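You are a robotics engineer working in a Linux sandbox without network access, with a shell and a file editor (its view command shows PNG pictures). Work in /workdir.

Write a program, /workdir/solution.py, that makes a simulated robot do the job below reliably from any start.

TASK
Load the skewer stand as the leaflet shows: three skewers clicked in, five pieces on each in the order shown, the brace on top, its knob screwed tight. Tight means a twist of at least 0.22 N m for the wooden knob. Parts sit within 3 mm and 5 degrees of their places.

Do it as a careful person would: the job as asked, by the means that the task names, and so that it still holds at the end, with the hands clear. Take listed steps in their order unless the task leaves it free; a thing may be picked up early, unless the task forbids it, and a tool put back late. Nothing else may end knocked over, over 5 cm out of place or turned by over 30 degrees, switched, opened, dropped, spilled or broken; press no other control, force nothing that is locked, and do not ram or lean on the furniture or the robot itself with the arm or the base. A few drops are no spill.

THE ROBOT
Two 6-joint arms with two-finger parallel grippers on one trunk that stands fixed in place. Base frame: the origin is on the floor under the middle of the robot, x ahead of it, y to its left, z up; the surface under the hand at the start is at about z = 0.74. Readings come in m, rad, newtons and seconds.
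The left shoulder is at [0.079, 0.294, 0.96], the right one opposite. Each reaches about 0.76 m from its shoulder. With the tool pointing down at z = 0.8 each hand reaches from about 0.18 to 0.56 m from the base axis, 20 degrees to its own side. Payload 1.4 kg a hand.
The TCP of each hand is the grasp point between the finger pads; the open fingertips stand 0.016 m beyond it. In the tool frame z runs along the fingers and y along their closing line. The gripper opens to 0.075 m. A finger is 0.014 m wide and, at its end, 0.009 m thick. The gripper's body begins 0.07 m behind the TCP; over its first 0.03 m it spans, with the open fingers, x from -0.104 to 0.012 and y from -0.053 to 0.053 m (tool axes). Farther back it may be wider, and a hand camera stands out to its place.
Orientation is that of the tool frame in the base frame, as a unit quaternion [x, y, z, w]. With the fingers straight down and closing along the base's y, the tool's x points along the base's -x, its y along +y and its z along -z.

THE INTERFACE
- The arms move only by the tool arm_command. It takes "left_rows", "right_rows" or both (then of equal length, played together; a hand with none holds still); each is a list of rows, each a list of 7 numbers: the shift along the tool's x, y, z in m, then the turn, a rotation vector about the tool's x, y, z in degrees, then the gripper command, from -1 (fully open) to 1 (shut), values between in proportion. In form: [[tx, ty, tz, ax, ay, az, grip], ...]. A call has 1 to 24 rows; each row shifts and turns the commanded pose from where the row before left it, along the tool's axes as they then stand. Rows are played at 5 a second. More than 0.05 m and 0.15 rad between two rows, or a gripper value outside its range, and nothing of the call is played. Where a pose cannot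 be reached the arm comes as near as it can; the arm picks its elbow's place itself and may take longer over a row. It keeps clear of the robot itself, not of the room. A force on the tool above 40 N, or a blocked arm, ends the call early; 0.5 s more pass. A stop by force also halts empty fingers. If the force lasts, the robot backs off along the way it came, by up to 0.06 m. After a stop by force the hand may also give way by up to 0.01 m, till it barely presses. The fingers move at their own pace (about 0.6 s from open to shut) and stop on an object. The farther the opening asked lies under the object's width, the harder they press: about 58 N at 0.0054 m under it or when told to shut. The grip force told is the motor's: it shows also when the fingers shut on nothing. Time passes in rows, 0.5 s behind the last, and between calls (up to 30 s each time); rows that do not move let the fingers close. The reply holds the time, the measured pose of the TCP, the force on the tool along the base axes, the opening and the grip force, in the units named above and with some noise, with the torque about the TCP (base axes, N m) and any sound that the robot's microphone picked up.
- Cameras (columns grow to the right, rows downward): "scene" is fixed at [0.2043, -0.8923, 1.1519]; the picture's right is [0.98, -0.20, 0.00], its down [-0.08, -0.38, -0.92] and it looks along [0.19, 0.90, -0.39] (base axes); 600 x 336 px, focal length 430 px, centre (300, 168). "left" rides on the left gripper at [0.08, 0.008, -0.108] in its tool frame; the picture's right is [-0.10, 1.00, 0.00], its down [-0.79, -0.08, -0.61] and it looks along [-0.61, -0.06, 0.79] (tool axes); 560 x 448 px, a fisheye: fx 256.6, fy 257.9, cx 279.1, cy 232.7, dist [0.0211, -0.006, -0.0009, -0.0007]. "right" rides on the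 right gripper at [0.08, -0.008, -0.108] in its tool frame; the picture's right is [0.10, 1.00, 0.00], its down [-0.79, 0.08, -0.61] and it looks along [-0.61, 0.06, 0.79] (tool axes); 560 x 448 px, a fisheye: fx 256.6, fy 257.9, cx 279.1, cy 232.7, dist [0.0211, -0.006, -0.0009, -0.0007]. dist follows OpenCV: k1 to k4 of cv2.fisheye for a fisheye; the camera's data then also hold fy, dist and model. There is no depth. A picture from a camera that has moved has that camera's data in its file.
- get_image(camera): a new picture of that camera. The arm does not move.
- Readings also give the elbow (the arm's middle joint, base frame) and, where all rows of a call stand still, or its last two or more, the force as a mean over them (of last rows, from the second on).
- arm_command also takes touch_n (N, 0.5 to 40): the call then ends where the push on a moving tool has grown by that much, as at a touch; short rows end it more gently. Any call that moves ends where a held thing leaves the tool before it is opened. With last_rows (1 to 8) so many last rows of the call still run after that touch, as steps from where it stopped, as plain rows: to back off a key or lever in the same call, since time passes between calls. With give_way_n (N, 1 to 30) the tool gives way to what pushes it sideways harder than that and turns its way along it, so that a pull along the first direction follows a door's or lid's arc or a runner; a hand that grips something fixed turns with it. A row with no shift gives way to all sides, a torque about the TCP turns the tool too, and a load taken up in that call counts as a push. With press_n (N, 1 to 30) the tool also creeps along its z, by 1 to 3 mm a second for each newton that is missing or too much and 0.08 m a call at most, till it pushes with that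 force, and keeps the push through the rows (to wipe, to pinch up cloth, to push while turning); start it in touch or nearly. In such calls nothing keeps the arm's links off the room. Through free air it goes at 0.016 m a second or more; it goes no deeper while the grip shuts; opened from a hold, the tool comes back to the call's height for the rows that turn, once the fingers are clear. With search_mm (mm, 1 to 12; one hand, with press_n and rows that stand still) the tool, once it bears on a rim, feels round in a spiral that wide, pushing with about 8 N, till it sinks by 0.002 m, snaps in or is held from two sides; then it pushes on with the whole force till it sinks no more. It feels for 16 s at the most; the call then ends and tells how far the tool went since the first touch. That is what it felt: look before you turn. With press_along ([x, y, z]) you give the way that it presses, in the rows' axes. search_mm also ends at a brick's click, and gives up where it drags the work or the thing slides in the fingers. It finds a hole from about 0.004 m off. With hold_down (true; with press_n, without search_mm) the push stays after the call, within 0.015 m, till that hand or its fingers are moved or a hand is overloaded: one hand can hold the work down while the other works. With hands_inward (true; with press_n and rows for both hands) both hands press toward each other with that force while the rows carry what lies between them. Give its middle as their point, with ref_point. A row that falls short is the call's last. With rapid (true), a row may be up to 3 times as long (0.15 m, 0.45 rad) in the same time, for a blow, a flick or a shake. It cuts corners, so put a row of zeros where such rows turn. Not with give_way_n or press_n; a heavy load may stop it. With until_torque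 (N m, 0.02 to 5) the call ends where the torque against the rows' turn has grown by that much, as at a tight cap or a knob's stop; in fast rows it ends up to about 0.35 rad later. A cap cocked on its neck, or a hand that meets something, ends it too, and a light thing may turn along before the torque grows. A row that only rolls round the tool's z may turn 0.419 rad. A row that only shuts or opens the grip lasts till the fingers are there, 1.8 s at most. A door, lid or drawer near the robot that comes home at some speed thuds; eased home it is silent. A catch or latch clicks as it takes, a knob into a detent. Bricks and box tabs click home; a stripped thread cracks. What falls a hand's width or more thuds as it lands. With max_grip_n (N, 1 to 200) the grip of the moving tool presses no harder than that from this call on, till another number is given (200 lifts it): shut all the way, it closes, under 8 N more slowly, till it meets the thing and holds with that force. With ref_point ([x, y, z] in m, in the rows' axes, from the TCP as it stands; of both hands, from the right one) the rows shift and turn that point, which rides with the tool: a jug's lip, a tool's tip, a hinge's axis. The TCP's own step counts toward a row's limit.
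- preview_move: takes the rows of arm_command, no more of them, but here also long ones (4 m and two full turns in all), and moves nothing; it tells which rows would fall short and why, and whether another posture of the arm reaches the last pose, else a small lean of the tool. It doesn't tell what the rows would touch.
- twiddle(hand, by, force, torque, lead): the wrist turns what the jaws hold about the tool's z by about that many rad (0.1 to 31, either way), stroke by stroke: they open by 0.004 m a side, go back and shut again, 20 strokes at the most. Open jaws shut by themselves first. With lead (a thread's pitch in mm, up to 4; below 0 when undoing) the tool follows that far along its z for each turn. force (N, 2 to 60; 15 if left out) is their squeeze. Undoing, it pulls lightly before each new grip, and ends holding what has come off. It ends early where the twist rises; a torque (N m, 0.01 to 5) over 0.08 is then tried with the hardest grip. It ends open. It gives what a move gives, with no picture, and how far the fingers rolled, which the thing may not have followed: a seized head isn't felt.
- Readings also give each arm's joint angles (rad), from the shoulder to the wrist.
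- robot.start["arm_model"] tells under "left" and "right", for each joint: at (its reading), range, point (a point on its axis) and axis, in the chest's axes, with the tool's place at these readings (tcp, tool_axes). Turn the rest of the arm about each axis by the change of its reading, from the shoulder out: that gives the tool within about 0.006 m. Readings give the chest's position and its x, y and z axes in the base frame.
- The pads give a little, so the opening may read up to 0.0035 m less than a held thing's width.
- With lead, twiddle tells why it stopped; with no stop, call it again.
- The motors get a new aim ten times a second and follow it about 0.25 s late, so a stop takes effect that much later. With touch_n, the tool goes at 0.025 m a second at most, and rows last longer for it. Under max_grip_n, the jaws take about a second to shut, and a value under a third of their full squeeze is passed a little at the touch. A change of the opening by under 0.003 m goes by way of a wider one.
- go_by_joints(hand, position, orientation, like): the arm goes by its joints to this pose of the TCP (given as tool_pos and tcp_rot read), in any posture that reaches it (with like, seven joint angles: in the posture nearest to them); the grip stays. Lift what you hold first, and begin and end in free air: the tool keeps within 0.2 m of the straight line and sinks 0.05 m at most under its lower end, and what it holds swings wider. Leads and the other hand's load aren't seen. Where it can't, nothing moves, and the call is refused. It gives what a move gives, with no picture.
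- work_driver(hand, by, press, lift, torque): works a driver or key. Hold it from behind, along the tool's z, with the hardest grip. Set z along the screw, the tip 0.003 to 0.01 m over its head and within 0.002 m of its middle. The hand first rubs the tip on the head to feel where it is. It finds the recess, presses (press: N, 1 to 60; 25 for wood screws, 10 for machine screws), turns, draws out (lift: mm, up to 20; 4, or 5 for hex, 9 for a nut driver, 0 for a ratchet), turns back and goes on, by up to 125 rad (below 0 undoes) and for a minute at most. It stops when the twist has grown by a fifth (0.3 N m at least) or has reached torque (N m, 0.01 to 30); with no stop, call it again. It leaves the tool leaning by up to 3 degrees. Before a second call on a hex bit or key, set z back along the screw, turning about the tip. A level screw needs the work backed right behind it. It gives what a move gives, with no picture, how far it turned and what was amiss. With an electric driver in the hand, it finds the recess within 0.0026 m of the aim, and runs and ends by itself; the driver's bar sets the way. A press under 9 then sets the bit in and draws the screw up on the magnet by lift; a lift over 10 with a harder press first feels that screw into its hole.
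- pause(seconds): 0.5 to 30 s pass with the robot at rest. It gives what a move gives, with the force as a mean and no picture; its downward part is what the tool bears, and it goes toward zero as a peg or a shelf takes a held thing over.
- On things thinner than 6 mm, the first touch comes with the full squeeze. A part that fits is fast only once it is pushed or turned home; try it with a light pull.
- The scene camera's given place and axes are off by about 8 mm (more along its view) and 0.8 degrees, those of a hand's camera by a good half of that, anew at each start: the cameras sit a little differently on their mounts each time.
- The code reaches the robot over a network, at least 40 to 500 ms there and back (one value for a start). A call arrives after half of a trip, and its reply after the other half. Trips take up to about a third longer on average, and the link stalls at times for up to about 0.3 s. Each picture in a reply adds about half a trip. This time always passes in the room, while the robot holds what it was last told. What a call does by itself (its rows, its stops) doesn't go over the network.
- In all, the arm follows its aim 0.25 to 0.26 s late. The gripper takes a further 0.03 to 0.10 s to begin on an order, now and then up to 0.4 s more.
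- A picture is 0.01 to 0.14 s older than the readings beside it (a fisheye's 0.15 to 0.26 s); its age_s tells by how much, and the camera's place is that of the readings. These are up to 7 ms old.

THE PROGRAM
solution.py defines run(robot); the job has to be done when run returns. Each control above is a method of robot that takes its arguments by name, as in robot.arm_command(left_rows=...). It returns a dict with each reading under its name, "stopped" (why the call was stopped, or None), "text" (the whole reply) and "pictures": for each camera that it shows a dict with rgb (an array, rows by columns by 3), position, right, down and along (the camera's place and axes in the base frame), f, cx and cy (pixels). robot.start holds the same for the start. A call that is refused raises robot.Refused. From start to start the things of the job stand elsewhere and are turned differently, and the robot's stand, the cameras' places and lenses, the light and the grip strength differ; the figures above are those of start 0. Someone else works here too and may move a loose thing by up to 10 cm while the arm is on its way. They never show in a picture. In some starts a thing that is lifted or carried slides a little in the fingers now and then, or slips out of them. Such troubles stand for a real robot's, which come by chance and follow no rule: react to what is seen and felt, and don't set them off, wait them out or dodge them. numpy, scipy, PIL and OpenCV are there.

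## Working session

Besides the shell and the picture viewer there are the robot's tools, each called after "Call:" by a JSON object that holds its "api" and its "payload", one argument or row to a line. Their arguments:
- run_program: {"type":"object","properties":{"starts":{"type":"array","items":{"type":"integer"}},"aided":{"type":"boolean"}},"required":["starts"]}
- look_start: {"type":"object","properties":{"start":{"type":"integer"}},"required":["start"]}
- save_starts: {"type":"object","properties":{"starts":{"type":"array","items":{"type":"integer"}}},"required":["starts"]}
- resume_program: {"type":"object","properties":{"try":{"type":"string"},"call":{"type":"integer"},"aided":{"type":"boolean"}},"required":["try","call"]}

Start 0 reads:
clock: 0.0
left_tool_pos: [0.346, 0.1953, 0.9624]
left_tcp_rot: [0.001, 1.0, 0.003, 0.006]
left_contact_force: [-0.4, 0.9, 0.0]
left_moment: [-0.01, 0.0, 0.03]
left_finger_gap: 0.0748
left_grip_force: 0.1
left_joint angles: [0.312, 0.274, 0.0, 1.58, 1.278, 1.58, 0.311]
left_elbow: [0.1466, 0.2712, 1.2159]
right_tool_pos: [0.3005, -0.146, 0.9615]
right_tcp_rot: [-0.001, 1.0, 0.005, 0.001]
right_contact_force: [0.6, -0.6, -0.1]
right_moment: [0.0, 0.0, 0.01]
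right_finger_gap: 0.075
right_grip_force: 0.1
right_joint angles: [0.492, 0.192, 0.0, 1.688, 1.255, 1.562, 0.49]
right_elbow: [0.1221, -0.2664, 1.2191]
chest position: [-0.0, 0.0, 0.9602]
chest axes: [[1.0, 0.0, 0.0], [0.0, 1.0, 0.0], [0.0, 0.0, 1.0]]
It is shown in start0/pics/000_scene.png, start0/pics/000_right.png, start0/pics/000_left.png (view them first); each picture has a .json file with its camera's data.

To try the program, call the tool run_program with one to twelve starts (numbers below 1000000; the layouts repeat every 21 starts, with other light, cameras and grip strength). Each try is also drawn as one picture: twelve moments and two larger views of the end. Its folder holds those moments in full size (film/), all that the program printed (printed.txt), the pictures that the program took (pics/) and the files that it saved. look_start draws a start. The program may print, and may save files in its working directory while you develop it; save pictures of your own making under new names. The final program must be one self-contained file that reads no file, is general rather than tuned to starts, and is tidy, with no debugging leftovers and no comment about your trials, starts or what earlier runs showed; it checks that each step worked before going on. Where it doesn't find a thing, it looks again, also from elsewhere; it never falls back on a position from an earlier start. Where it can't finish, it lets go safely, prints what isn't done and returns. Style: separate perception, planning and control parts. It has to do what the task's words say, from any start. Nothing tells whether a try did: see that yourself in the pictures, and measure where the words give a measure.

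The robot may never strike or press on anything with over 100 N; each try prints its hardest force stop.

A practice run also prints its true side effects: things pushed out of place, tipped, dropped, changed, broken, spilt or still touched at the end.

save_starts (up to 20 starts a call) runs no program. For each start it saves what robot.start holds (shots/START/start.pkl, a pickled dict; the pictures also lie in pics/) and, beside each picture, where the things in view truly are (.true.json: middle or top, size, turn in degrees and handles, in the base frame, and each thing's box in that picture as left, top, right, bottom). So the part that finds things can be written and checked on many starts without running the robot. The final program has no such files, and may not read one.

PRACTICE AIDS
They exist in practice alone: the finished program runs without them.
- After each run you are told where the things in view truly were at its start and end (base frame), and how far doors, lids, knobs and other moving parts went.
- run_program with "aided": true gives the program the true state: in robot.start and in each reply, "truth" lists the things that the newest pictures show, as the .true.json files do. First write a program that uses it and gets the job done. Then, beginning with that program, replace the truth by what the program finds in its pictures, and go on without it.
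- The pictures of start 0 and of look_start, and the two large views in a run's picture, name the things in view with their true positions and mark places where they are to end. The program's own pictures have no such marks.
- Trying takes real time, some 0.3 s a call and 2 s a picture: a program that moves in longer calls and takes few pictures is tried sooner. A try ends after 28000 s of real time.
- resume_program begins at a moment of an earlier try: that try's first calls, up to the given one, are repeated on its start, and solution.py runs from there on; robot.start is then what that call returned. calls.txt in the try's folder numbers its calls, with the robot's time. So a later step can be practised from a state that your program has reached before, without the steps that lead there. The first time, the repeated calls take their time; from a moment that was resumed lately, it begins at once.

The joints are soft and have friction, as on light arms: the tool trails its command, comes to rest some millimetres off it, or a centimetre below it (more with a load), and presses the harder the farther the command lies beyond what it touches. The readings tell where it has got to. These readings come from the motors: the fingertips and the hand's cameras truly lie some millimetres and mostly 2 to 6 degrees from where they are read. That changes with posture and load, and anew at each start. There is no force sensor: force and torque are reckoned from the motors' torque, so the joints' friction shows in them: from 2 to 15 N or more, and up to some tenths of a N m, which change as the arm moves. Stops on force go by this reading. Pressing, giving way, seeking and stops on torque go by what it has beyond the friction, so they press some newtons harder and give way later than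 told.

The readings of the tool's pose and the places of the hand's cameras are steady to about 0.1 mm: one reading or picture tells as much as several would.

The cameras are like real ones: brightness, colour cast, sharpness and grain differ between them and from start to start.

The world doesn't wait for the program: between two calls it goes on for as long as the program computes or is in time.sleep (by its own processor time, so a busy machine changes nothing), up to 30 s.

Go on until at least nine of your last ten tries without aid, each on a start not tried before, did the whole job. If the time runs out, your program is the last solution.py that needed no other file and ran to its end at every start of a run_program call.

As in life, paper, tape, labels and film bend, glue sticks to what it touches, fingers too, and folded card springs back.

```bash
cd /workdir; ls -laR . | head -50; cat start0/pics/*.json; nproc; free -g; python3 -c "import cv2, scipy, numpy; print(cv2.__version__, scipy.__version__, numpy.__version__)"; pip list 2>/dev/null
```

```text
.:
total 16
drwxr-xr-x  4 agent agent 4096 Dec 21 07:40 .
drwxr-xr-x 22 root  root  4096 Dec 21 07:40 ..
drwxr-xr-x  2 agent agent 4096 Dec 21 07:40 pics
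drwxr-xr-x  3 agent agent 4096 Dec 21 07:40 start0

./pics:
total 8
drwxr-xr-x 2 agent agent 4096 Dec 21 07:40 .
drwxr-xr-x 4 agent agent 4096 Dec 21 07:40 ..

./start0:
total 12
drwxr-xr-x 3 agent agent 4096 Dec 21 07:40 .
drwxr-xr-x 4 agent agent 4096 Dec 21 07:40 ..
drwxr-xr-x 2 agent agent 4096 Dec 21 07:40 pics

./start0/pics:
total 1000
drwxr-xr-x 2 agent agent   4096 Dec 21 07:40 .
drwxr-xr-x 3 agent agent   4096 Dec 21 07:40 ..
-rw-r--r-- 1 agent agent    273 Jan  1  1970 000_left.json
-rw-r--r-- 1 agent agent 346945 Jan  1  1970 000_left.png
-rw-r--r-- 1 agent agent    276 Jan  1  1970 000_right.json
-rw-r--r-- 1 agent agent 328328 Jan  1  1970 000_right.png
-rw-r--r-- 1 agent agent    199 Jan  1  1970 000_scene.json
-rw-r--r-- 1 agent agent 322527 Jan  1  1970 000_scene.png
{"position": [0.2655, 0.2031, 1.0699], "right": [0.0994, 0.995, 0.0049], "down": [0.779, -0.0809, 0.6217], "along": [0.6191, -0.058, -0.7832], "f": 256.6, "cx": 279.1, "cy": 232.7, "fy": 257.9, "dist": [0.0211, -0.006, -0.0009, -0.0007], "model": "fisheye", "age_s": 0.155}{"position": [0.2199, -0.1544, 1.0699], "right": [-0.0989, 0.9951, 0.0085], "down": [0.7864, 0.0729, 0.6134], "along": [0.6098, 0.0674, -0.7897], "f": 256.6, "cx": 279.1, "cy": 232.7, "fy": 257.9, "dist": [0.0211, -0.006, -0.0009, -0.0007], "model": "fisheye", "age_s": 0.233}{"position": [0.2043, -0.8923, 1.1519], "right": [0.9791, -0.2033, 0.0], "down": [-0.0786, -0.3787, -0.9222], "along": [0.1874, 0.9029, -0.3868], "f": 430.5, "cx": 300.0, "cy": 168.0, "age_s": 0.112}2
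               total        used        free      shared  buff/cache   available
Mem:               3           0           3           0           0           3
Swap:              0           0           0
4.12.0 1.16.1 2.3.5
```

View /workdir/start0/pics/000_scene.png

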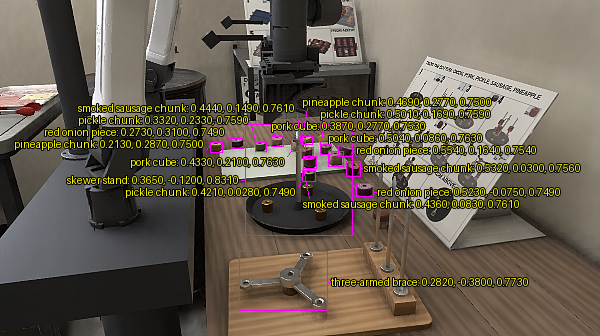

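View /workdir/start0/pics/000_right.png

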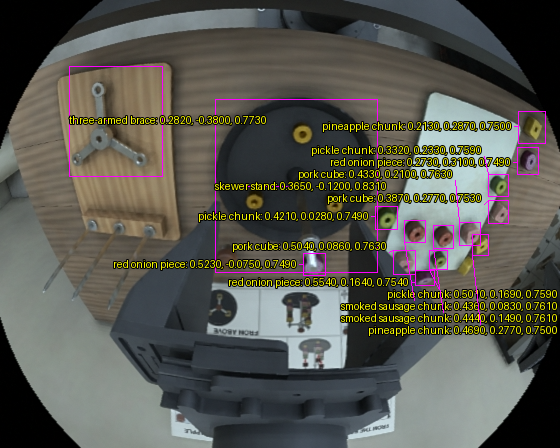

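View /workdir/start0/pics/000_left.png

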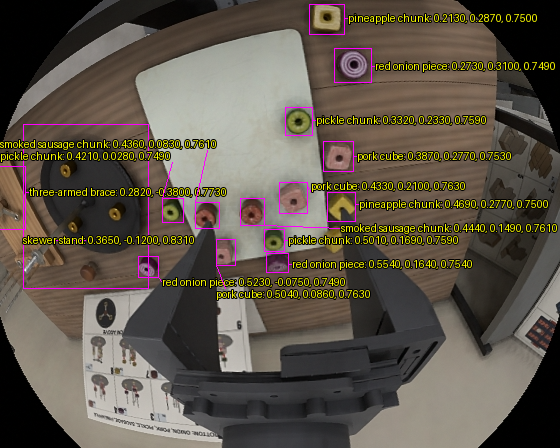

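Call:
{"api": "save_starts", "payload": {
  "starts": [0,1,2,3,4,5,6,7,8,9,10,11,12,13,14,15,16,17,18,19]
}}

```text
shots/0: start.pkl, pics/000_scene.true.json, pics/000_right.true.json, pics/000_left.true.json
shots/1: start.pkl, pics/000_scene.true.json, pics/000_right.true.json, pics/000_left.true.json
shots/2: start.pkl, pics/000_scene.true.json, pics/000_right.true.json, pics/000_left.true.json
shots/3: start.pkl, pics/000_scene.true.json, pics/000_right.true.json, pics/000_left.true.json
shots/4: start.pkl, pics/000_scene.true.json, pics/000_right.true.json, pics/000_left.true.json
shots/5: start.pkl, pics/000_scene.true.json, pics/000_right.true.json, pics/000_left.true.json
shots/6: start.pkl, pics/000_scene.true.json, pics/000_right.true.json, pics/000_left.true.json
shots/7: start.pkl, pics/000_scene.true.json, pics/000_right.true.json, pics/000_left.true.json
shots/8: start.pkl, pics/000_scene.true.json, pics/000_right.true.json, pics/000_left.true.json
shots/9: start.pkl, pics/000_scene.true.json, pics/000_right.true.json, pics/000_left.true.json
shots/10: start.pkl, pics/000_scene.true.json, pics/000_right.true.json, pics/000_left.true.json
shots/11: start.pkl, pics/000_scene.true.json, pics/000_right.true.json, pics/000_left.true.json
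shots/12: start.pkl, pics/000_scene.true.json, pics/000_right.true.json, pics/000_left.true.json
shots/13: start.pkl, pics/000_scene.true.json, pics/000_right.true.json, pics/000_left.true.json
shots/14: start.pkl, pics/000_scene.true.json, pics/000_right.true.json, pics/000_left.true.json
shots/15: start.pkl, pics/000_scene.true.json, pics/000_right.true.json, pics/000_left.true.json
shots/16: start.pkl, pics/000_scene.true.json, pics/000_right.true.json, pics/000_left.true.json
shots/17: start.pkl, pics/000_scene.true.json, pics/000_right.true.json, pics/000_left.true.json
shots/18: start.pkl, pics/000_scene.true.json, pics/000_right.true.json, pics/000_left.true.json
shots/19: start.pkl, pics/000_scene.true.json, pics/000_right.true.json, pics/000_left.true.json
```

```bash
cd /workdir; ls -R shots/0; cat shots/0/pics/000_scene.true.json; echo; cat shots/0/pics/000_right.true.json; echo; python3 -c "
import pickle
s=pickle.load(open('shots/0/start.pkl','rb'))
for k,v in s.items():
    if k=='pictures':
        for c,p in v.items(): print(c,{a:(b if a!='rgb' else b.shape) for a,b in p.items()})
    else: print(k,':',v)
"
```

```text
shots/0:
pics
start.pkl

shots/0/pics:
000_left.json
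000_left.png
000_left.true.json
000_right.json
000_right.png
000_right.true.json
000_scene.json
000_scene.png
000_scene.true.json
{"time_s": 0.0, "things": [{"name": "skewer stand", "centre": [0.365, -0.12, 0.831], "size": [0.216, 0.211, 0.182], "yaw": -90.0, "tilt": 0, "foot_top_z": [0.74, 0.922], "box": [245, 124, 352, 235]}, {"name": "three-armed brace", "centre": [0.282, -0.38, 0.773], "size": [0.131, 0.116, 0.014], "yaw": -94.0, "tilt": 0, "foot_top_z": [0.766, 0.78], "box": [239, 251, 327, 310]}, {"name": "red onion piece", "centre": [0.273, 0.31, 0.749], "size": [0.035, 0.035, 0.018], "yaw": -139.0, "tilt": 0, "foot_top_z": [0.74, 0.758], "box": [231, 138, 243, 148]}, {"name": "red onion piece", "centre": [0.554, 0.164, 0.754], "size": [0.035, 0.035, 0.018], "yaw": 95.0, "tilt": 20, "foot_top_z": [0.739, 0.769], "box": [338, 145, 352, 156]}, {"name": "red onion piece", "centre": [0.523, -0.075, 0.749], "size": [0.035, 0.035, 0.018], "yaw": 141.0, "tilt": 0, "foot_top_z": [0.74, 0.758], "box": [356, 183, 373, 196]}, {"name": "pork cube", "centre": [0.387, 0.277, 0.753], "size": [0.03, 0.03, 0.027], "yaw": -17.0, "tilt": 0, "foot_top_z": [0.74, 0.767], "box": [271, 136, 283, 146]}, {"name": "pork cube", "centre": [0.504, 0.086, 0.763], "size": [0.03, 0.03, 0.027], "yaw": -90.0, "tilt": 0, "foot_top_z": [0.75, 0.777], "box": [328, 151, 343, 166]}, {"name": "pork cube", "centre": [0.433, 0.21, 0.763], "size": [0.03, 0.03, 0.027], "yaw": -72.0, "tilt": 0, "foot_top_z": [0.75, 0.777], "box": [291, 139, 305, 151]}, {"name": "pickle chunk", "centre": [0.332, 0.233, 0.759], "size": [0.029, 0.029, 0.019], "yaw": 105.0, "tilt": 0, "foot_top_z": [0.75, 0.769], "box": [255, 142, 266, 151]}, {"name": "pickle chunk", "centre": [0.421, 0.028, 0.749], "size": [0.029, 0.029, 0.019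], "yaw": 18.0, "tilt": 0, "foot_top_z": [0.74, 0.759], "box": [302, 170, 315, 181]}, {"name": "pickle chunk", "centre": [0.501, 0.169, 0.759], "size": [0.029, 0.029, 0.019], "yaw": -7.0, "tilt": 0, "foot_top_z": [0.75, 0.769], "box": [320, 144, 331, 154]}, {"name": "smoked sausage chunk", "centre": [0.532, 0.03, 0.756], "size": [0.031, 0.031, 0.023], "yaw": -173.0, "tilt": 21, "foot_top_z": [0.74, 0.773], "box": [346, 161, 360, 176]}, {"name": "smoked sausage chunk", "centre": [0.436, 0.083, 0.761], "size": [0.031, 0.031, 0.023], "yaw": 81.0, "tilt": 0, "foot_top_z": [0.75, 0.773], "box": [303, 156, 316, 168]}, {"name": "smoked sausage chunk", "centre": [0.444, 0.149, 0.761], "size": [0.031, 0.031, 0.023], "yaw": -100.0, "tilt": 0, "foot_top_z": [0.75, 0.773], "box": [301, 147, 313, 158]}, {"name": "pineapple chunk", "centre": [0.213, 0.287, 0.75], "size": [0.03, 0.03, 0.02], "yaw": 79.0, "tilt": 0, "foot_top_z": [0.74, 0.76], "box": [210, 142, 222, 152]}, {"name": "pineapple chunk", "centre": [0.469, 0.277, 0.75], "size": [0.03, 0.03, 0.02], "yaw": -141.0, "tilt": 0, "foot_top_z": [0.74, 0.76], "box": [302, 136, 312, 144]}]}
{"time_s": 0.0, "things": [{"name": "skewer stand", "centre": [0.365, -0.12, 0.831], "size": [0.216, 0.211, 0.182], "yaw": -90.0, "tilt": 0, "foot_top_z": [0.74, 0.922], "box": [215, 99, 377, 272]}, {"name": "three-armed brace", "centre": [0.282, -0.38, 0.773], "size": [0.131, 0.116, 0.014], "yaw": -94.0, "tilt": 0, "foot_top_z": [0.766, 0.78], "box": [69, 66, 162, 176]}, {"name": "red onion piece", "centre": [0.273, 0.31, 0.749], "size": [0.035, 0.035, 0.018], "yaw": -139.0, "tilt": 0, "foot_top_z": [0.74, 0.758], "box": [517, 147, 538, 174]}, {"name": "red onion piece", "centre": [0.554, 0.164, 0.754], "size": [0.035, 0.035, 0.018], "yaw": 95.0,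 "tilt": 20, "foot_top_z": [0.739, 0.769], "box": [415, 270, 434, 285]}, {"name": "red onion piece", "centre": [0.523, -0.075, 0.749], "size": [0.035, 0.035, 0.018], "yaw": 141.0, "tilt": 0, "foot_top_z": [0.74, 0.758], "box": [303, 253, 325, 275]}, {"name": "pork cube", "centre": [0.387, 0.277, 0.753], "size": [0.03, 0.03, 0.027], "yaw": -17.0, "tilt": 0, "foot_top_z": [0.74, 0.767], "box": [488, 200, 508, 223]}, {"name": "pork cube", "centre": [0.504, 0.086, 0.763], "size": [0.03, 0.03, 0.027], "yaw": -90.0, "tilt": 0, "foot_top_z": [0.75, 0.777], "box": [393, 250, 415, 274]}, {"name": "pork cube", "centre": [0.433, 0.21, 0.763], "size": [0.03, 0.03, 0.027], "yaw": -72.0, "tilt": 0, "foot_top_z": [0.75, 0.777], "box": [459, 222, 480, 245]}, {"name": "pickle chunk", "centre": [0.332, 0.233, 0.759], "size": [0.029, 0.029, 0.019], "yaw": 105.0, "tilt": 0, "foot_top_z": [0.75, 0.769], "box": [488, 174, 508, 196]}, {"name": "pickle chunk", "centre": [0.421, 0.028, 0.749], "size": [0.029, 0.029, 0.019], "yaw": 18.0, "tilt": 0, "foot_top_z": [0.74, 0.759], "box": [375, 206, 397, 229]}, {"name": "pickle chunk", "centre": [0.501, 0.169, 0.759], "size": [0.029, 0.029, 0.019], "yaw": -7.0, "tilt": 0, "foot_top_z": [0.75, 0.769], "box": [429, 250, 447, 269]}, {"name": "smoked sausage chunk", "centre": [0.532, 0.03, 0.756], "size": [0.031, 0.031, 0.023], "yaw": -173.0, "tilt": 21, "foot_top_z": [0.74, 0.773]}, {"name": "smoked sausage chunk", "centre": [0.436, 0.083, 0.761], "size": [0.031, 0.031, 0.023], "yaw": 81.0, "tilt": 0, "foot_top_z": [0.75, 0.773], "box": [404, 220, 425, 242]}, {"name": "smoked sausage chunk", "centre": [0.444, 0.149, 0.761], "size": [0.031, 0.031, 0.023], "yaw": -100.0, "tilt": 0, "foot_top_z": [0.75, 0.773], "box": [433, 225, 453, 248]}, {"name": "pineapple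 chunk", "centre": [0.213, 0.287, 0.75], "size": [0.03, 0.03, 0.02], "yaw": 79.0, "tilt": 0, "foot_top_z": [0.74, 0.76], "box": [518, 111, 545, 143]}, {"name": "pineapple chunk", "centre": [0.469, 0.277, 0.75], "size": [0.03, 0.03, 0.02], "yaw": -141.0, "tilt": 0, "foot_top_z": [0.74, 0.76], "box": [472, 234, 488, 255]}]}
stopped : None
text : clock: 0.0
left_tool_pos: [0.346, 0.1953, 0.9624]
left_tcp_rot: [0.001, 1.0, 0.003, 0.006]
left_contact_force: [-0.4, 0.9, 0.0]
left_moment: [-0.01, 0.0, 0.03]
left_finger_gap: 0.0748
left_grip_force: 0.1
left_joint angles: [0.312, 0.274, 0.0, 1.58, 1.278, 1.58, 0.311]
left_elbow: [0.1466, 0.2712, 1.2159]
right_tool_pos: [0.3005, -0.146, 0.9615]
right_tcp_rot: [-0.001, 1.0, 0.005, 0.001]
right_contact_force: [0.6, -0.6, -0.1]
right_moment: [0.0, 0.0, 0.01]
right_finger_gap: 0.075
right_grip_force: 0.1
right_joint angles: [0.492, 0.192, 0.0, 1.688, 1.255, 1.562, 0.49]
right_elbow: [0.1221, -0.2664, 1.2191]
chest position: [-0.0, 0.0, 0.9602]
chest axes: [[1.0, 0.0, 0.0], [0.0, 1.0, 0.0], [0.0, 0.0, 1.0]]
clock : 0.0
left_tool_pos : [0.346, 0.1953, 0.9624]
left_tcp_rot : [0.001, 1.0, 0.003, 0.006]
left_contact_force : [-0.4, 0.9, 0.0]
left_moment : [-0.01, 0.0, 0.03]
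left_finger_gap : 0.0748
left_grip_force : 0.1
left_joint angles : [0.312, 0.274, 0.0, 1.58, 1.278, 1.58, 0.311]
left_elbow : [0.1466, 0.2712, 1.2159]
right_tool_pos : [0.3005, -0.146, 0.9615]
right_tcp_rot : [-0.001, 1.0, 0.005, 0.001]
right_contact_force : [0.6, -0.6, -0.1]
right_moment : [0.0, 0.0, 0.01]
right_finger_gap : 0.075
right_grip_force : 0.1
right_joint angles : [0.492, 0.192, 0.0, 1.688, 1.255, 1.562, 0.49]
right_elbow : [0.1221, -0.2664, 1.2191]
chest position : [-0.0, 0.0, 0.9602]
chest axes : [[1.0, 0.0, 0.0], [0.0, 1.0, 0.0], [0.0, 0.0, 1.0]]
scene {'position': array([ 0.2043, -0.8923,  1.1519]), 'right': array([ 0.9791, -0.2033,  0.    ]), 'down': array([-0.0786, -0.3787, -0.9222]), 'along': array([ 0.1874,  0.9029, -0.3868]), 'f': 430.5, 'cx': 300.0, 'cy': 168.0, 'age_s': 0.112, 'rgb': (336, 600, 3)}
right {'position': array([ 0.2199, -0.1544,  1.0699]), 'right': array([-0.0989,  0.9951,  0.0085]), 'down': array([0.7864, 0.0729, 0.6134]), 'along': array([ 0.6098,  0.0674, -0.7897]), 'f': 256.6, 'cx': 279.1, 'cy': 232.7, 'fy': 257.9, 'dist': array([ 0.0211, -0.006 , -0.0009, -0.0007]), 'model': 'fisheye', 'age_s': 0.233, 'rgb': (448, 560, 3)}
left {'position': array([0.2655, 0.2031, 1.0699]), 'right': array([0.0994, 0.995 , 0.0049]), 'down': array([ 0.779 , -0.0809,  0.6217]), 'along': array([ 0.6191, -0.058 , -0.7832]), 'f': 256.6, 'cx': 279.1, 'cy': 232.7, 'fy': 257.9, 'dist': array([ 0.0211, -0.006 , -0.0009, -0.0007]), 'model': 'fisheye', 'age_s': 0.155, 'rgb': (448, 560, 3)}
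arm_model : {'left': {'at': [0.31172, 0.27419, 0.0, 1.57952, 1.27706, 1.57952, 0.31032], 'range': [[-2.58309, 3.01942], [-1.53589, 2.05949], [0.0, 0.0], [0.03491, 3.05433], [-1.53589, 1.53589], [0.03491, 3.10669], [-2.05949, 2.05949]], 'point': [[0.06, 0.3, -0.0409], [0.079, 0.2938, 0.0], [0.079, 0.2938, 0.0], [0.1471, 0.2719, 0.2541], [0.3869, 0.1946, 0.2434], [0.4253, 0.1823, 0.1698], [0.3882, 0.1946, 0.1341]], 'axis': [[0.0, 0.0, -1.0], [0.3067, 0.9518, 0.0], [0.0, 0.0, 0.0], [0.3067, 0.9518, 0.0], [0.3067, 0.9518, 0.0], [0.9518, -0.3066, 0.0109], [-0.0131, -0.0049, 0.9999]], 'slides': [False, False, False, False, False, False, False], 'tcp': [0.3459, 0.1953, 0.0025], 'tool_axes': [[-0.9999, 0.0014, -0.013], [0.0013, 1.0, 0.005], [0.0131, 0.0049, -0.9999]]}, 'right': {'at': [0.49271, 0.19251, 0.0, 1.68721, 1.25559, 1.56242, 0.49061], 'range': [[-2.58309, 3.01942], [-1.53589, 2.05949], [0.0, 0.0], [0.03491, 3.05433], [-1.53589, 1.53589], [0.03491, 3.10669], [-2.05949, 2.05949]], 'point': [[0.06, -0.3, -0.0409], [0.0776, -0.2905, 0.0], [0.0776, -0.2905, 0.0], [0.1221, -0.2666, 0.2591], [0.3438, -0.1476, 0.2418], [0.379, -0.1287, 0.168], [0.3443, -0.147, 0.1325]], 'axis': [[0.0, 0.0, 1.0], [-0.4731, 0.881, 0.0], [0.0, 0.0, 0.0], [-0.4731, 0.881, 0.0], [-0.4731, 0.881, 0.0], [-0.881, -0.4731, -0.0062], [0.0014, 0.0103, -0.9999]], 'slides': [False, False, False, False, False, False, False], 'tcp': [0.3005, -0.1458, 0.0014], 'tool_axes': [[-1.0, -0.0023, -0.0015], [-0.0023, 0.9999, 0.0103], [0.0014, 0.0103, -0.9999]]}}
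```

```bash
cd /workdir; mkdir -p v; python3 -c "
import cv2,numpy as np
for n,ss in enumerate([range(0,9),range(9,18)]):
    ims=[cv2.imread(f'shots/{s}/pics/000_scene.png') for s in ss]
    cv2.imwrite(f'v/scenes{n}.png',np.vstack([np.hstack(ims[i:i+3]) for i in range(0,9,3)]))
im=cv2.imread('shots/0/pics/000_scene.png')
cv2.imwrite('v/s0.png',cv2.resize(im,None,fx=3,fy=3,interpolation=cv2.INTER_CUBIC))
"
```

```text
(no output)
```

View /workdir/v/s0.png

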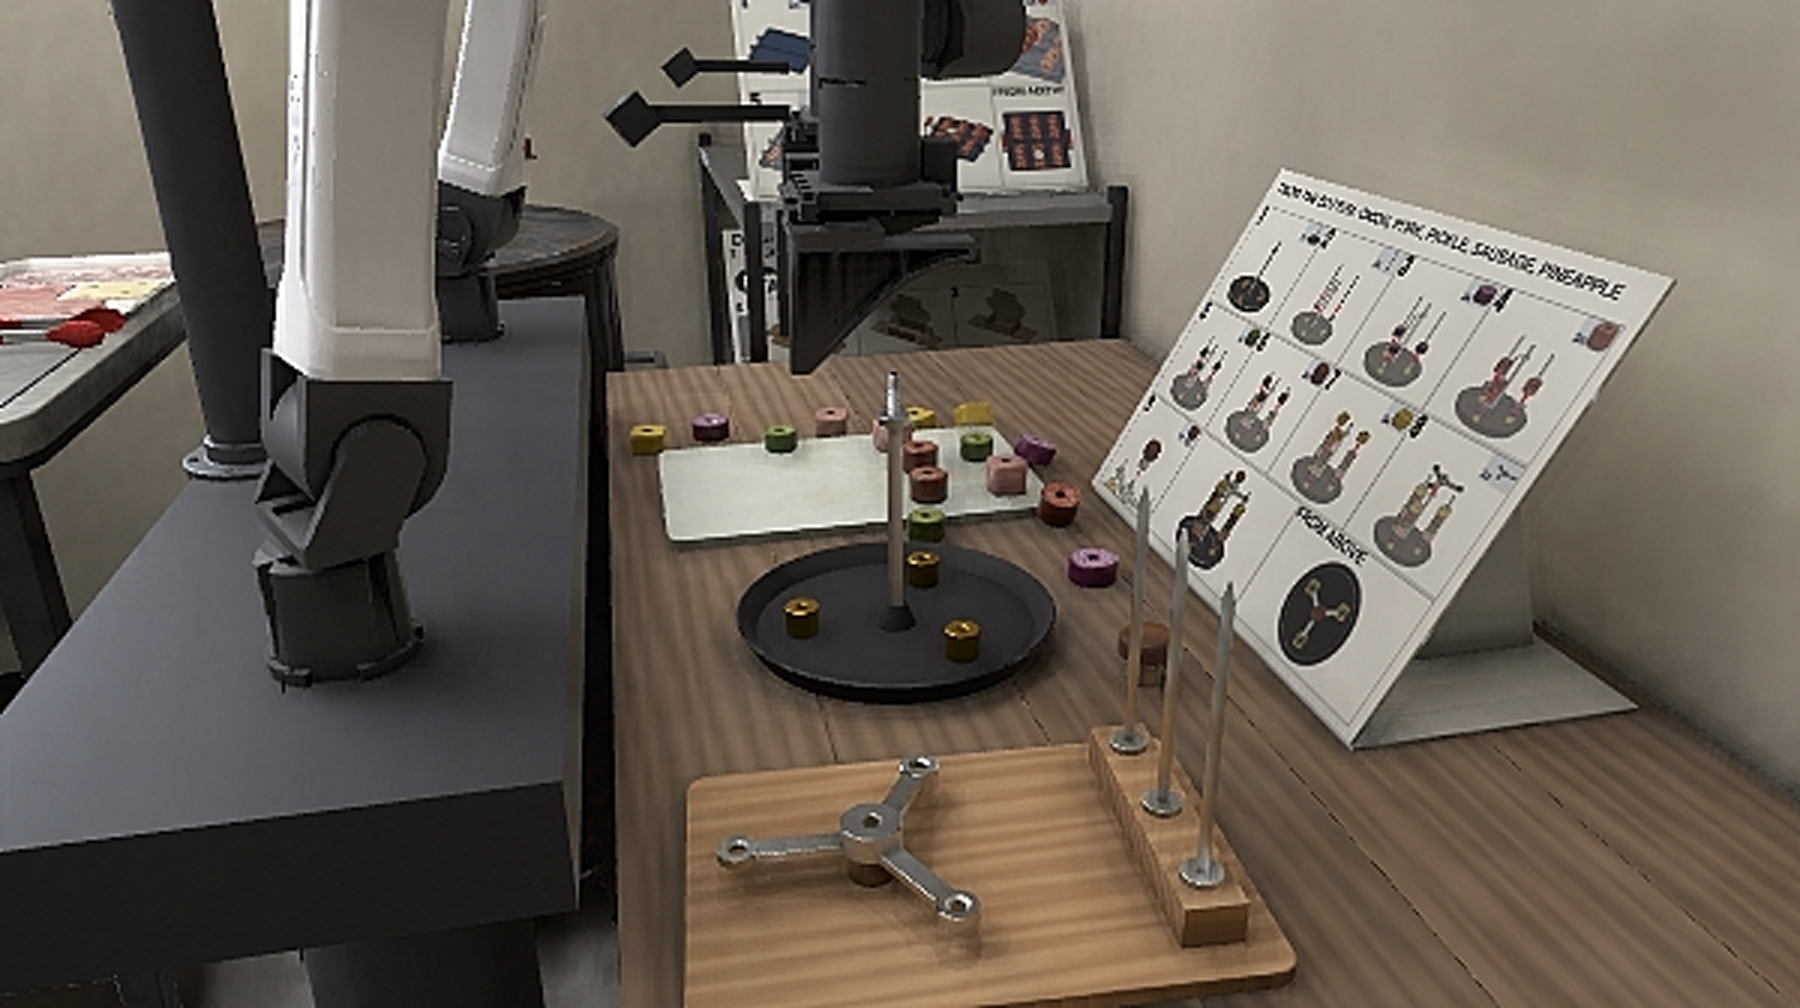

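View /workdir/v/scenes0.png

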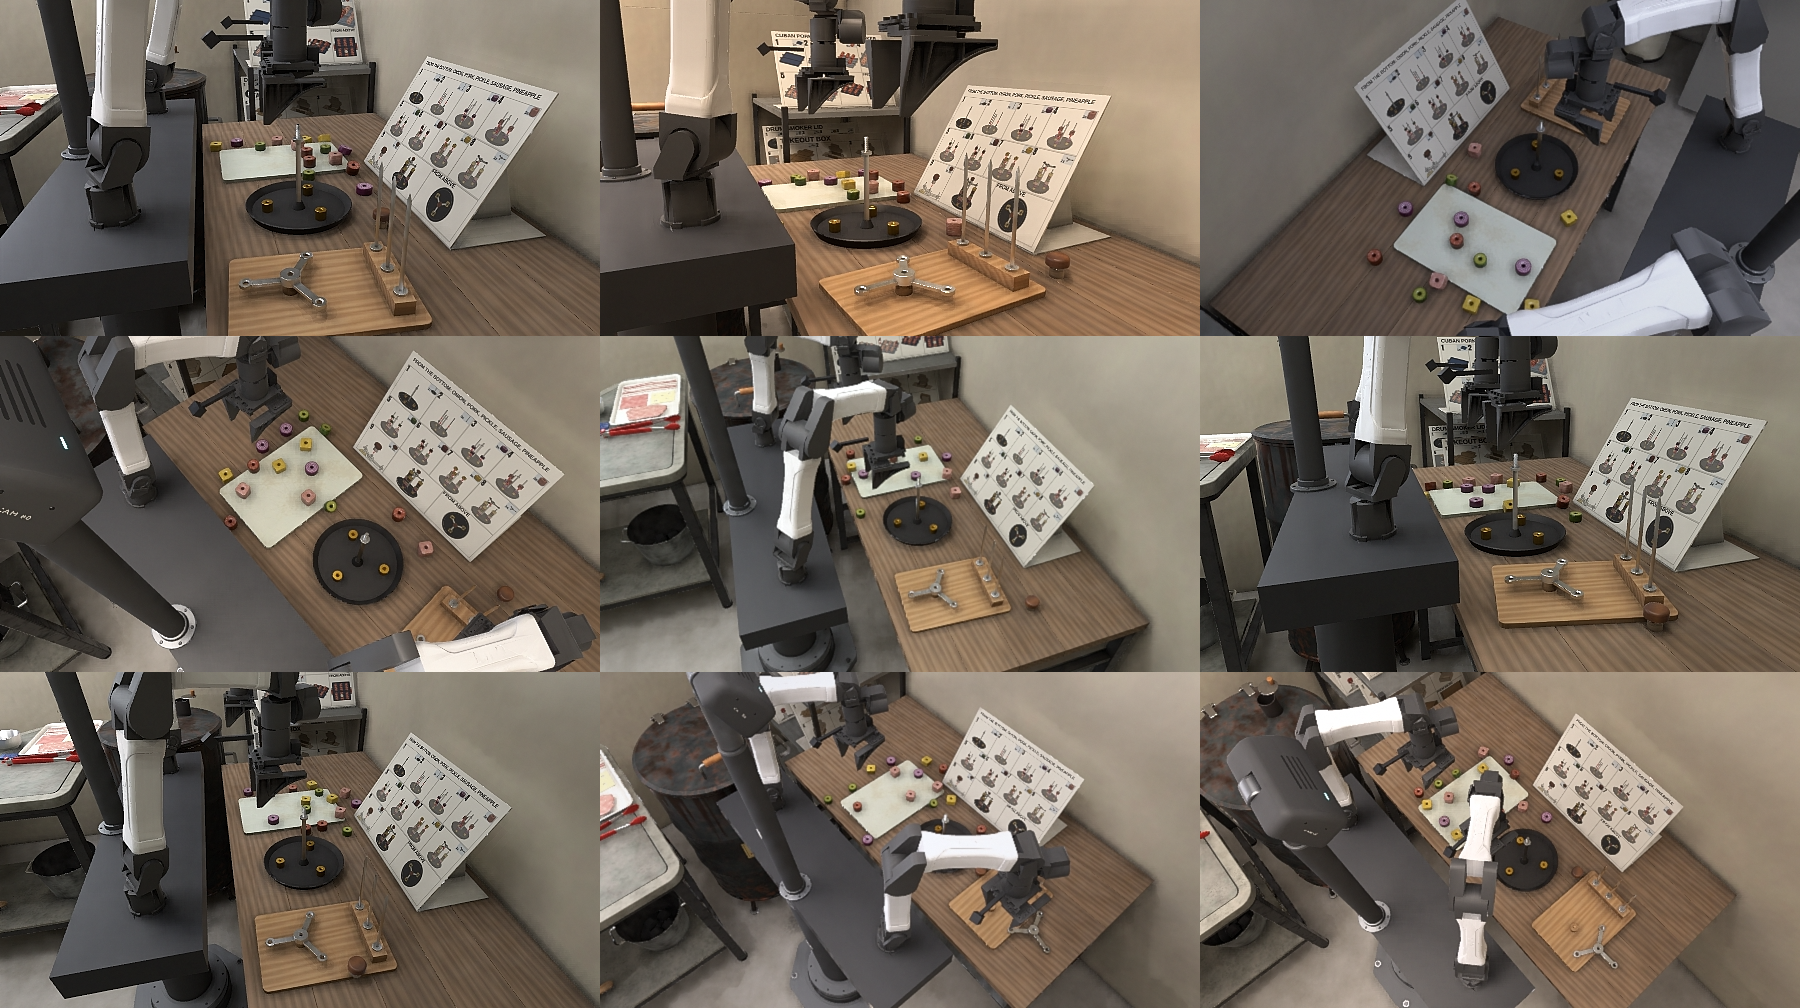

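View /workdir/v/scenes1.png

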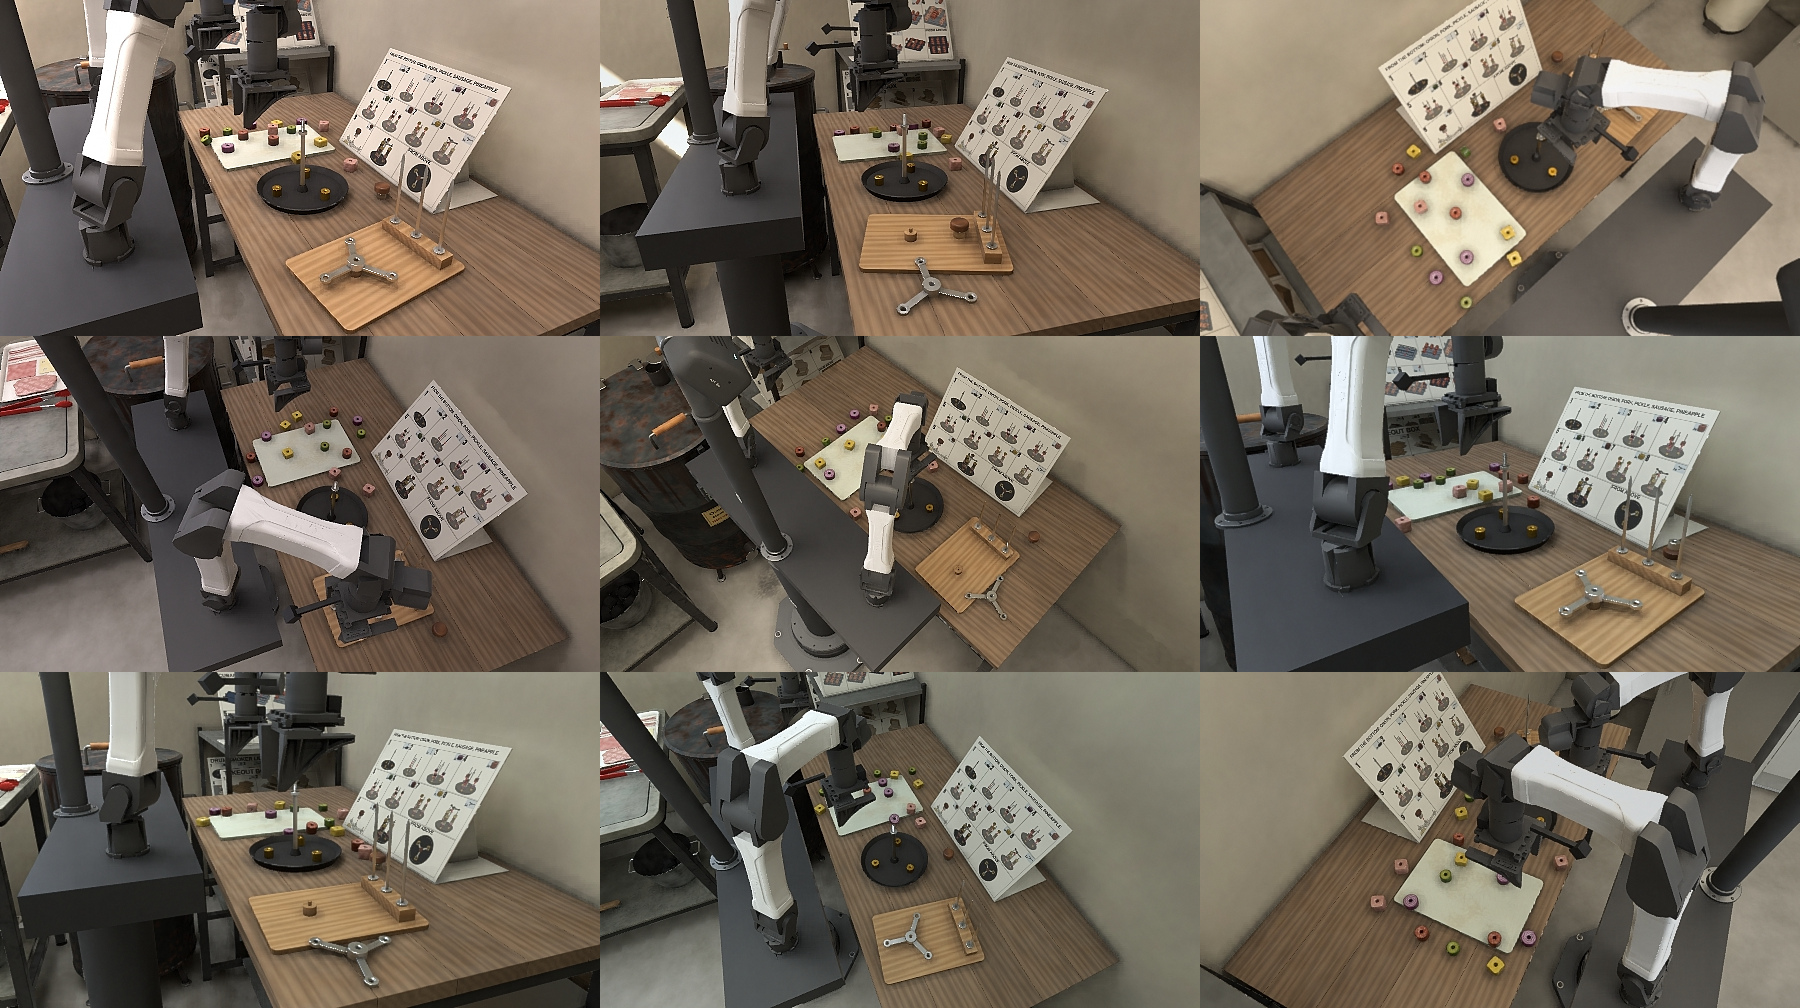

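```bash
cd /workdir; cat > tab.py <<'E'
import json,pickle,glob,numpy as np
for s in range(20):
    T={}
    for c in ['scene','left','right']:
        for t in json.load(open(f'shots/{s}/pics/000_{c}.true.json'))['things']:
            T[(t['name'],tuple(t['centre']))]=t
    st=pickle.load(open(f'shots/{s}/start.pkl','rb'))
    print('---',s,len(T),'L',st['left_tool_pos'],'R',st['right_tool_pos'],st['chest position'])
    P=[]
    for k,t in sorted(T.items()):
        if any(w in k[0] for w in ['onion','pork','pickle','saus','pine']):
            P.append(t)
        else: print('  ',t['name'],t['centre'],t['size'],t['yaw'],t['tilt'],t['foot_top_z'])
    C=np.array([t['centre'] for t in P])
    D=np.linalg.norm(C[:,None,:2]-C[None,:,:2],axis=2)+np.eye(len(C))
    print('   n',len(P),'x',C[:,0].min(),C[:,0].max(),'y',C[:,1].min(),C[:,1].max(),'mind %.3f'%D.min(),'tilts',[(t['name'][:6],t['tilt']) for t in P if t['tilt']])
E
python3 tab.py
```

```text
--- 0 16 L [0.346, 0.1953, 0.9624] R [0.3005, -0.146, 0.9615] [-0.0, 0.0, 0.9602]
   skewer stand [0.365, -0.12, 0.831] [0.216, 0.211, 0.182] -90.0 0 [0.74, 0.922]
   three-armed brace [0.282, -0.38, 0.773] [0.131, 0.116, 0.014] -94.0 0 [0.766, 0.78]
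   n 14 x 0.213 0.554 y -0.075 0.31 mind 0.053 tilts [('red on', 20), ('smoked', 21)]
--- 1 16 L [0.3104, 0.1195, 0.962] R [0.2667, -0.458, 1.0191] [-0.0001, -0.0001, 0.9602]
   skewer stand [0.365, -0.12, 0.831] [0.216, 0.211, 0.182] -90.0 0 [0.74, 0.922]
   three-armed brace [0.299, -0.398, 0.773] [0.131, 0.116, 0.014] -84.0 0 [0.766, 0.78]
   n 14 x 0.197 0.525 y -0.207 0.309 mind 0.051 tilts []
--- 2 16 L [0.2297, 0.5006, 0.9648] R [0.3244, -0.0811, 0.9614] [0.0, 0.0001, 0.96]
   skewer stand [0.465, -0.07, 0.831] [0.216, 0.211, 0.182] -90.0 0 [0.74, 0.922]
   three-armed brace [0.414, -0.33, 0.773] [0.131, 0.116, 0.014] -90.0 0 [0.766, 0.78]
   n 14 x 0.296 0.675 y -0.029 0.365 mind 0.048 tilts [('pickle', 28), ('pork c', 22)]
--- 3 16 L [0.3173, 0.2374, 0.9615] R [0.2832, -0.4343, 0.9595] [-0.0, -0.0001, 0.9601]
   skewer stand [0.367, -0.116, 0.831] [0.216, 0.211, 0.182] -92.0 0 [0.74, 0.922]
   three-armed brace [0.3, -0.397, 0.773] [0.131, 0.116, 0.014] -86.0 0 [0.766, 0.78]
   n 14 x 0.192 0.555 y -0.198 0.293 mind 0.057 tilts [('pickle', 26), ('pickle', 22)]
--- 4 16 L [0.299, 0.1542, 1.0081] R [0.3159, -0.1108, 0.9614] [-0.0001, -0.0001, 0.9599]
   skewer stand [0.456, -0.114, 0.831] [0.216, 0.211, 0.182] -91.0 0 [0.74, 0.922]
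   three-armed brace [0.389, -0.391, 0.773] [0.131, 0.116, 0.014] -94.0 0 [0.766, 0.78]
   n 14 x 0.292 0.67 y -0.035 0.31 mind 0.055 tilts []
--- 5 16 L [0.3086, 0.1267, 0.9623] R [0.3031, -0.1397, 0.9619] [0.0002, 0.0, 0.9599]
   skewer stand [0.351, -0.114, 0.831] [0.216, 0.211, 0.182] -91.0 0 [0.74, 0.922]
   three-armed brace [0.312, -0.355, 0.773] [0.131, 0.116, 0.014] -103.0 0 [0.766, 0.78]
   n 14 x 0.197 0.606 y -0.061 0.302 mind 0.059 tilts [('smoked', 20), ('smoked', 22)]
--- 6 16 L [0.2689, 0.4579, 0.9599] R [0.2987, -0.1488, 0.998] [-0.0001, -0.0002, 0.96]
   skewer stand [0.415, -0.12, 0.831] [0.216, 0.211, 0.182] -90.0 0 [0.74, 0.922]
   three-armed brace [0.333, -0.378, 0.773] [0.131, 0.116, 0.014] -92.0 0 [0.766, 0.78]
   n 14 x 0.31 0.656 y -0.014 0.294 mind 0.054 tilts []
--- 7 16 L [0.2885, 0.1656, 1.0232] R [0.2743, -0.452, 0.9948] [-0.0, 0.0, 0.96]
   skewer stand [0.421, -0.121, 0.831] [0.216, 0.211, 0.182] -90.0 0 [0.74, 0.922]
   three-armed brace [0.418, -0.525, 0.751] [0.131, 0.116, 0.014] -10.0 7 [0.734, 0.768]
   n 14 x 0.245 0.656 y -0.159 0.304 mind 0.067 tilts [('pickle', 22)]
--- 8 16 L [0.2746, 0.1917, 1.0183] R [0.2684, -0.0558, 0.9616] [-0.0001, 0.0, 0.9601]
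   skewer stand [0.415, -0.12, 0.831] [0.216, 0.211, 0.182] -90.0 0 [0.74, 0.922]
   three-armed brace [0.391, -0.486, 0.757] [0.131, 0.116, 0.014] 3.0 0 [0.75, 0.764]
   n 14 x 0.299 0.627 y -0.056 0.294 mind 0.061 tilts [('pickle', 23), ('smoked', 29)]
--- 9 16 L [0.3125, 0.2399, 1.019] R [0.3244, -0.0806, 0.9616] [0.0001, 0.0, 0.9602]
   skewer stand [0.465, -0.07, 0.831] [0.216, 0.211, 0.182] -90.0 0 [0.74, 0.922]
   three-armed brace [0.419, -0.378, 0.773] [0.131, 0.116, 0.014] -80.0 0 [0.766, 0.78]
   n 14 x 0.311 0.679 y -0.014 0.363 mind 0.057 tilts [('pickle', 32)]
--- 10 16 L [0.3529, 0.1763, 0.962] R [0.3077, -0.1244, 0.961] [-0.0001, -0.0002, 0.9601]
   skewer stand [0.415, -0.12, 0.831] [0.216, 0.211, 0.182] -90.0 0 [0.74, 0.922]
   three-armed brace [0.357, -0.509, 0.753] [0.131, 0.116, 0.014] -180.0 6 [0.74, 0.767]
   n 14 x 0.296 0.612 y -0.062 0.304 mind 0.055 tilts [('pineap', 19), ('red on', 18)]
--- 11 16 L [0.2617, 0.4622, 0.9976] R [0.3036, -0.1379, 0.9618] [0.0, -0.0002, 0.9599]
   skewer stand [0.415, -0.12, 0.831] [0.216, 0.211, 0.182] -90.0 0 [0.74, 0.922]
   three-armed brace [0.355, -0.412, 0.773] [0.131, 0.116, 0.014] -86.0 0 [0.766, 0.78]
   n 14 x 0.243 0.642 y -0.106 0.311 mind 0.066 tilts [('pickle', 90)]
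--- 12 16 L [0.3444, 0.1923, 0.9617] R [0.2728, -0.4499, 0.9595] [-0.0, -0.0, 0.96]
   skewer stand [0.415, -0.12, 0.831] [0.216, 0.211, 0.182] -90.0 0 [0.74, 0.922]
   three-armed brace [0.364, -0.38, 0.773] [0.131, 0.116, 0.014] -90.0 0 [0.766, 0.78]
   n 14 x 0.243 0.655 y -0.073 0.313 mind 0.066 tilts []
--- 13 16 L [0.2603, 0.4668, 0.9597] R [0.3146, -0.1099, 0.9617] [-0.0002, -0.0, 0.96]
   skewer stand [0.365, -0.12, 0.831] [0.216, 0.211, 0.182] -90.0 0 [0.74, 0.922]
   three-armed brace [0.307, -0.516, 0.753] [0.131, 0.116, 0.014] -16.0 6 [0.738, 0.767]
   n 14 x 0.201 0.569 y -0.068 0.3 mind 0.051 tilts [('pickle', 23)]
--- 14 16 L [0.2525, 0.4733, 0.9602] R [0.3143, -0.1091, 0.9616] [-0.0, -0.0, 0.96]
   skewer stand [0.427, -0.112, 0.831] [0.216, 0.211, 0.182] -90.0 0 [0.74, 0.922]
   three-armed brace [0.376, -0.421, 0.773] [0.131, 0.116, 0.014] -84.0 0 [0.766, 0.78]
   n 14 x 0.243 0.644 y -0.03 0.307 mind 0.057 tilts []
--- 15 16 L [0.3144, 0.1111, 0.9626] R [0.2663, -0.4573, 1.0034] [-0.0, 0.0002, 0.96]
   skewer stand [0.415, -0.12, 0.831] [0.216, 0.211, 0.182] -90.0 0 [0.74, 0.922]
   three-armed brace [0.362, -0.565, 0.75] [0.131, 0.116, 0.014] -9.0 6 [0.735, 0.766]
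   n 14 x 0.249 0.653 y -0.182 0.311 mind 0.053 tilts [('pork c', 90), ('smoked', 20)]
--- 16 16 L [0.2327, 0.4953, 0.9614] R [0.2638, -0.078, 1.001] [0.0002, 0.0001, 0.9601]
   skewer stand [0.413, -0.118, 0.831] [0.216, 0.211, 0.182] -91.0 0 [0.74, 0.922]
   three-armed brace [0.339, -0.378, 0.773] [0.131, 0.116, 0.014] -99.0 0 [0.766, 0.78]
   n 14 x 0.244 0.641 y -0.014 0.315 mind 0.061 tilts [('pork c', 21), ('red on', 32)]
--- 17 16 L [0.3275, 0.2215, 1.0053] R [0.27, -0.0475, 0.9616] [-0.0001, 0.0, 0.9599]
   skewer stand [0.465, -0.07, 0.831] [0.216, 0.211, 0.182] -90.0 0 [0.74, 0.922]
   three-armed brace [0.407, -0.389, 0.773] [0.131, 0.116, 0.014] -69.0 0 [0.766, 0.78]
   n 14 x 0.297 0.671 y -0.075 0.348 mind 0.057 tilts [('smoked', 21)]
--- 18 16 L [0.2409, 0.4886, 0.9603] R [0.2614, -0.0826, 1.0097] [-0.0, 0.0, 0.9601]
   skewer stand [0.465, -0.07, 0.831] [0.216, 0.211, 0.182] -90.0 0 [0.74, 0.922]
   three-armed brace [0.533, -0.494, 0.75] [0.131, 0.116, 0.014] 18.0 5 [0.735, 0.765]
   n 14 x 0.293 0.692 y 0.047 0.35 mind 0.054 tilts [('smoked', 21)]
--- 19 16 L [0.2425, 0.488, 1.0004] R [0.2694, -0.0502, 0.9615] [0.0002, 0.0, 0.9599]
   skewer stand [0.465, -0.07, 0.831] [0.216, 0.211, 0.182] -90.0 0 [0.74, 0.922]
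   three-armed brace [0.402, -0.352, 0.773] [0.131, 0.116, 0.014] -92.0 0 [0.766, 0.78]
   n 14 x 0.292 0.674 y -0.013 0.367 mind 0.062 tilts [('pickle', 23), ('pork c', 21)]
```

```bash
cd /workdir; python3 -c "
import cv2,numpy as np
im=cv2.imread('shots/0/pics/000_right.png');im2=cv2.imread('shots/0/pics/000_left.png')
cv2.imwrite('v/h0.png',cv2.resize(np.hstack([im,im2]),None,fx=1.7,fy=1.7,interpolation=cv2.INTER_CUBIC))
im=cv2.imread('shots/3/pics/000_scene.png')[0:240,340:580]
im2=cv2.imread('shots/14/pics/000_scene.png')[30:230,320:540]
cv2.imwrite('v/leaf.png',np.hstack([cv2.resize(im,(960,960),interpolation=cv2.INTER_CUBIC),cv2.resize(im2,(1056,960),interpolation=cv2.INTER_CUBIC)]))
"
```

```text
(no output)
```

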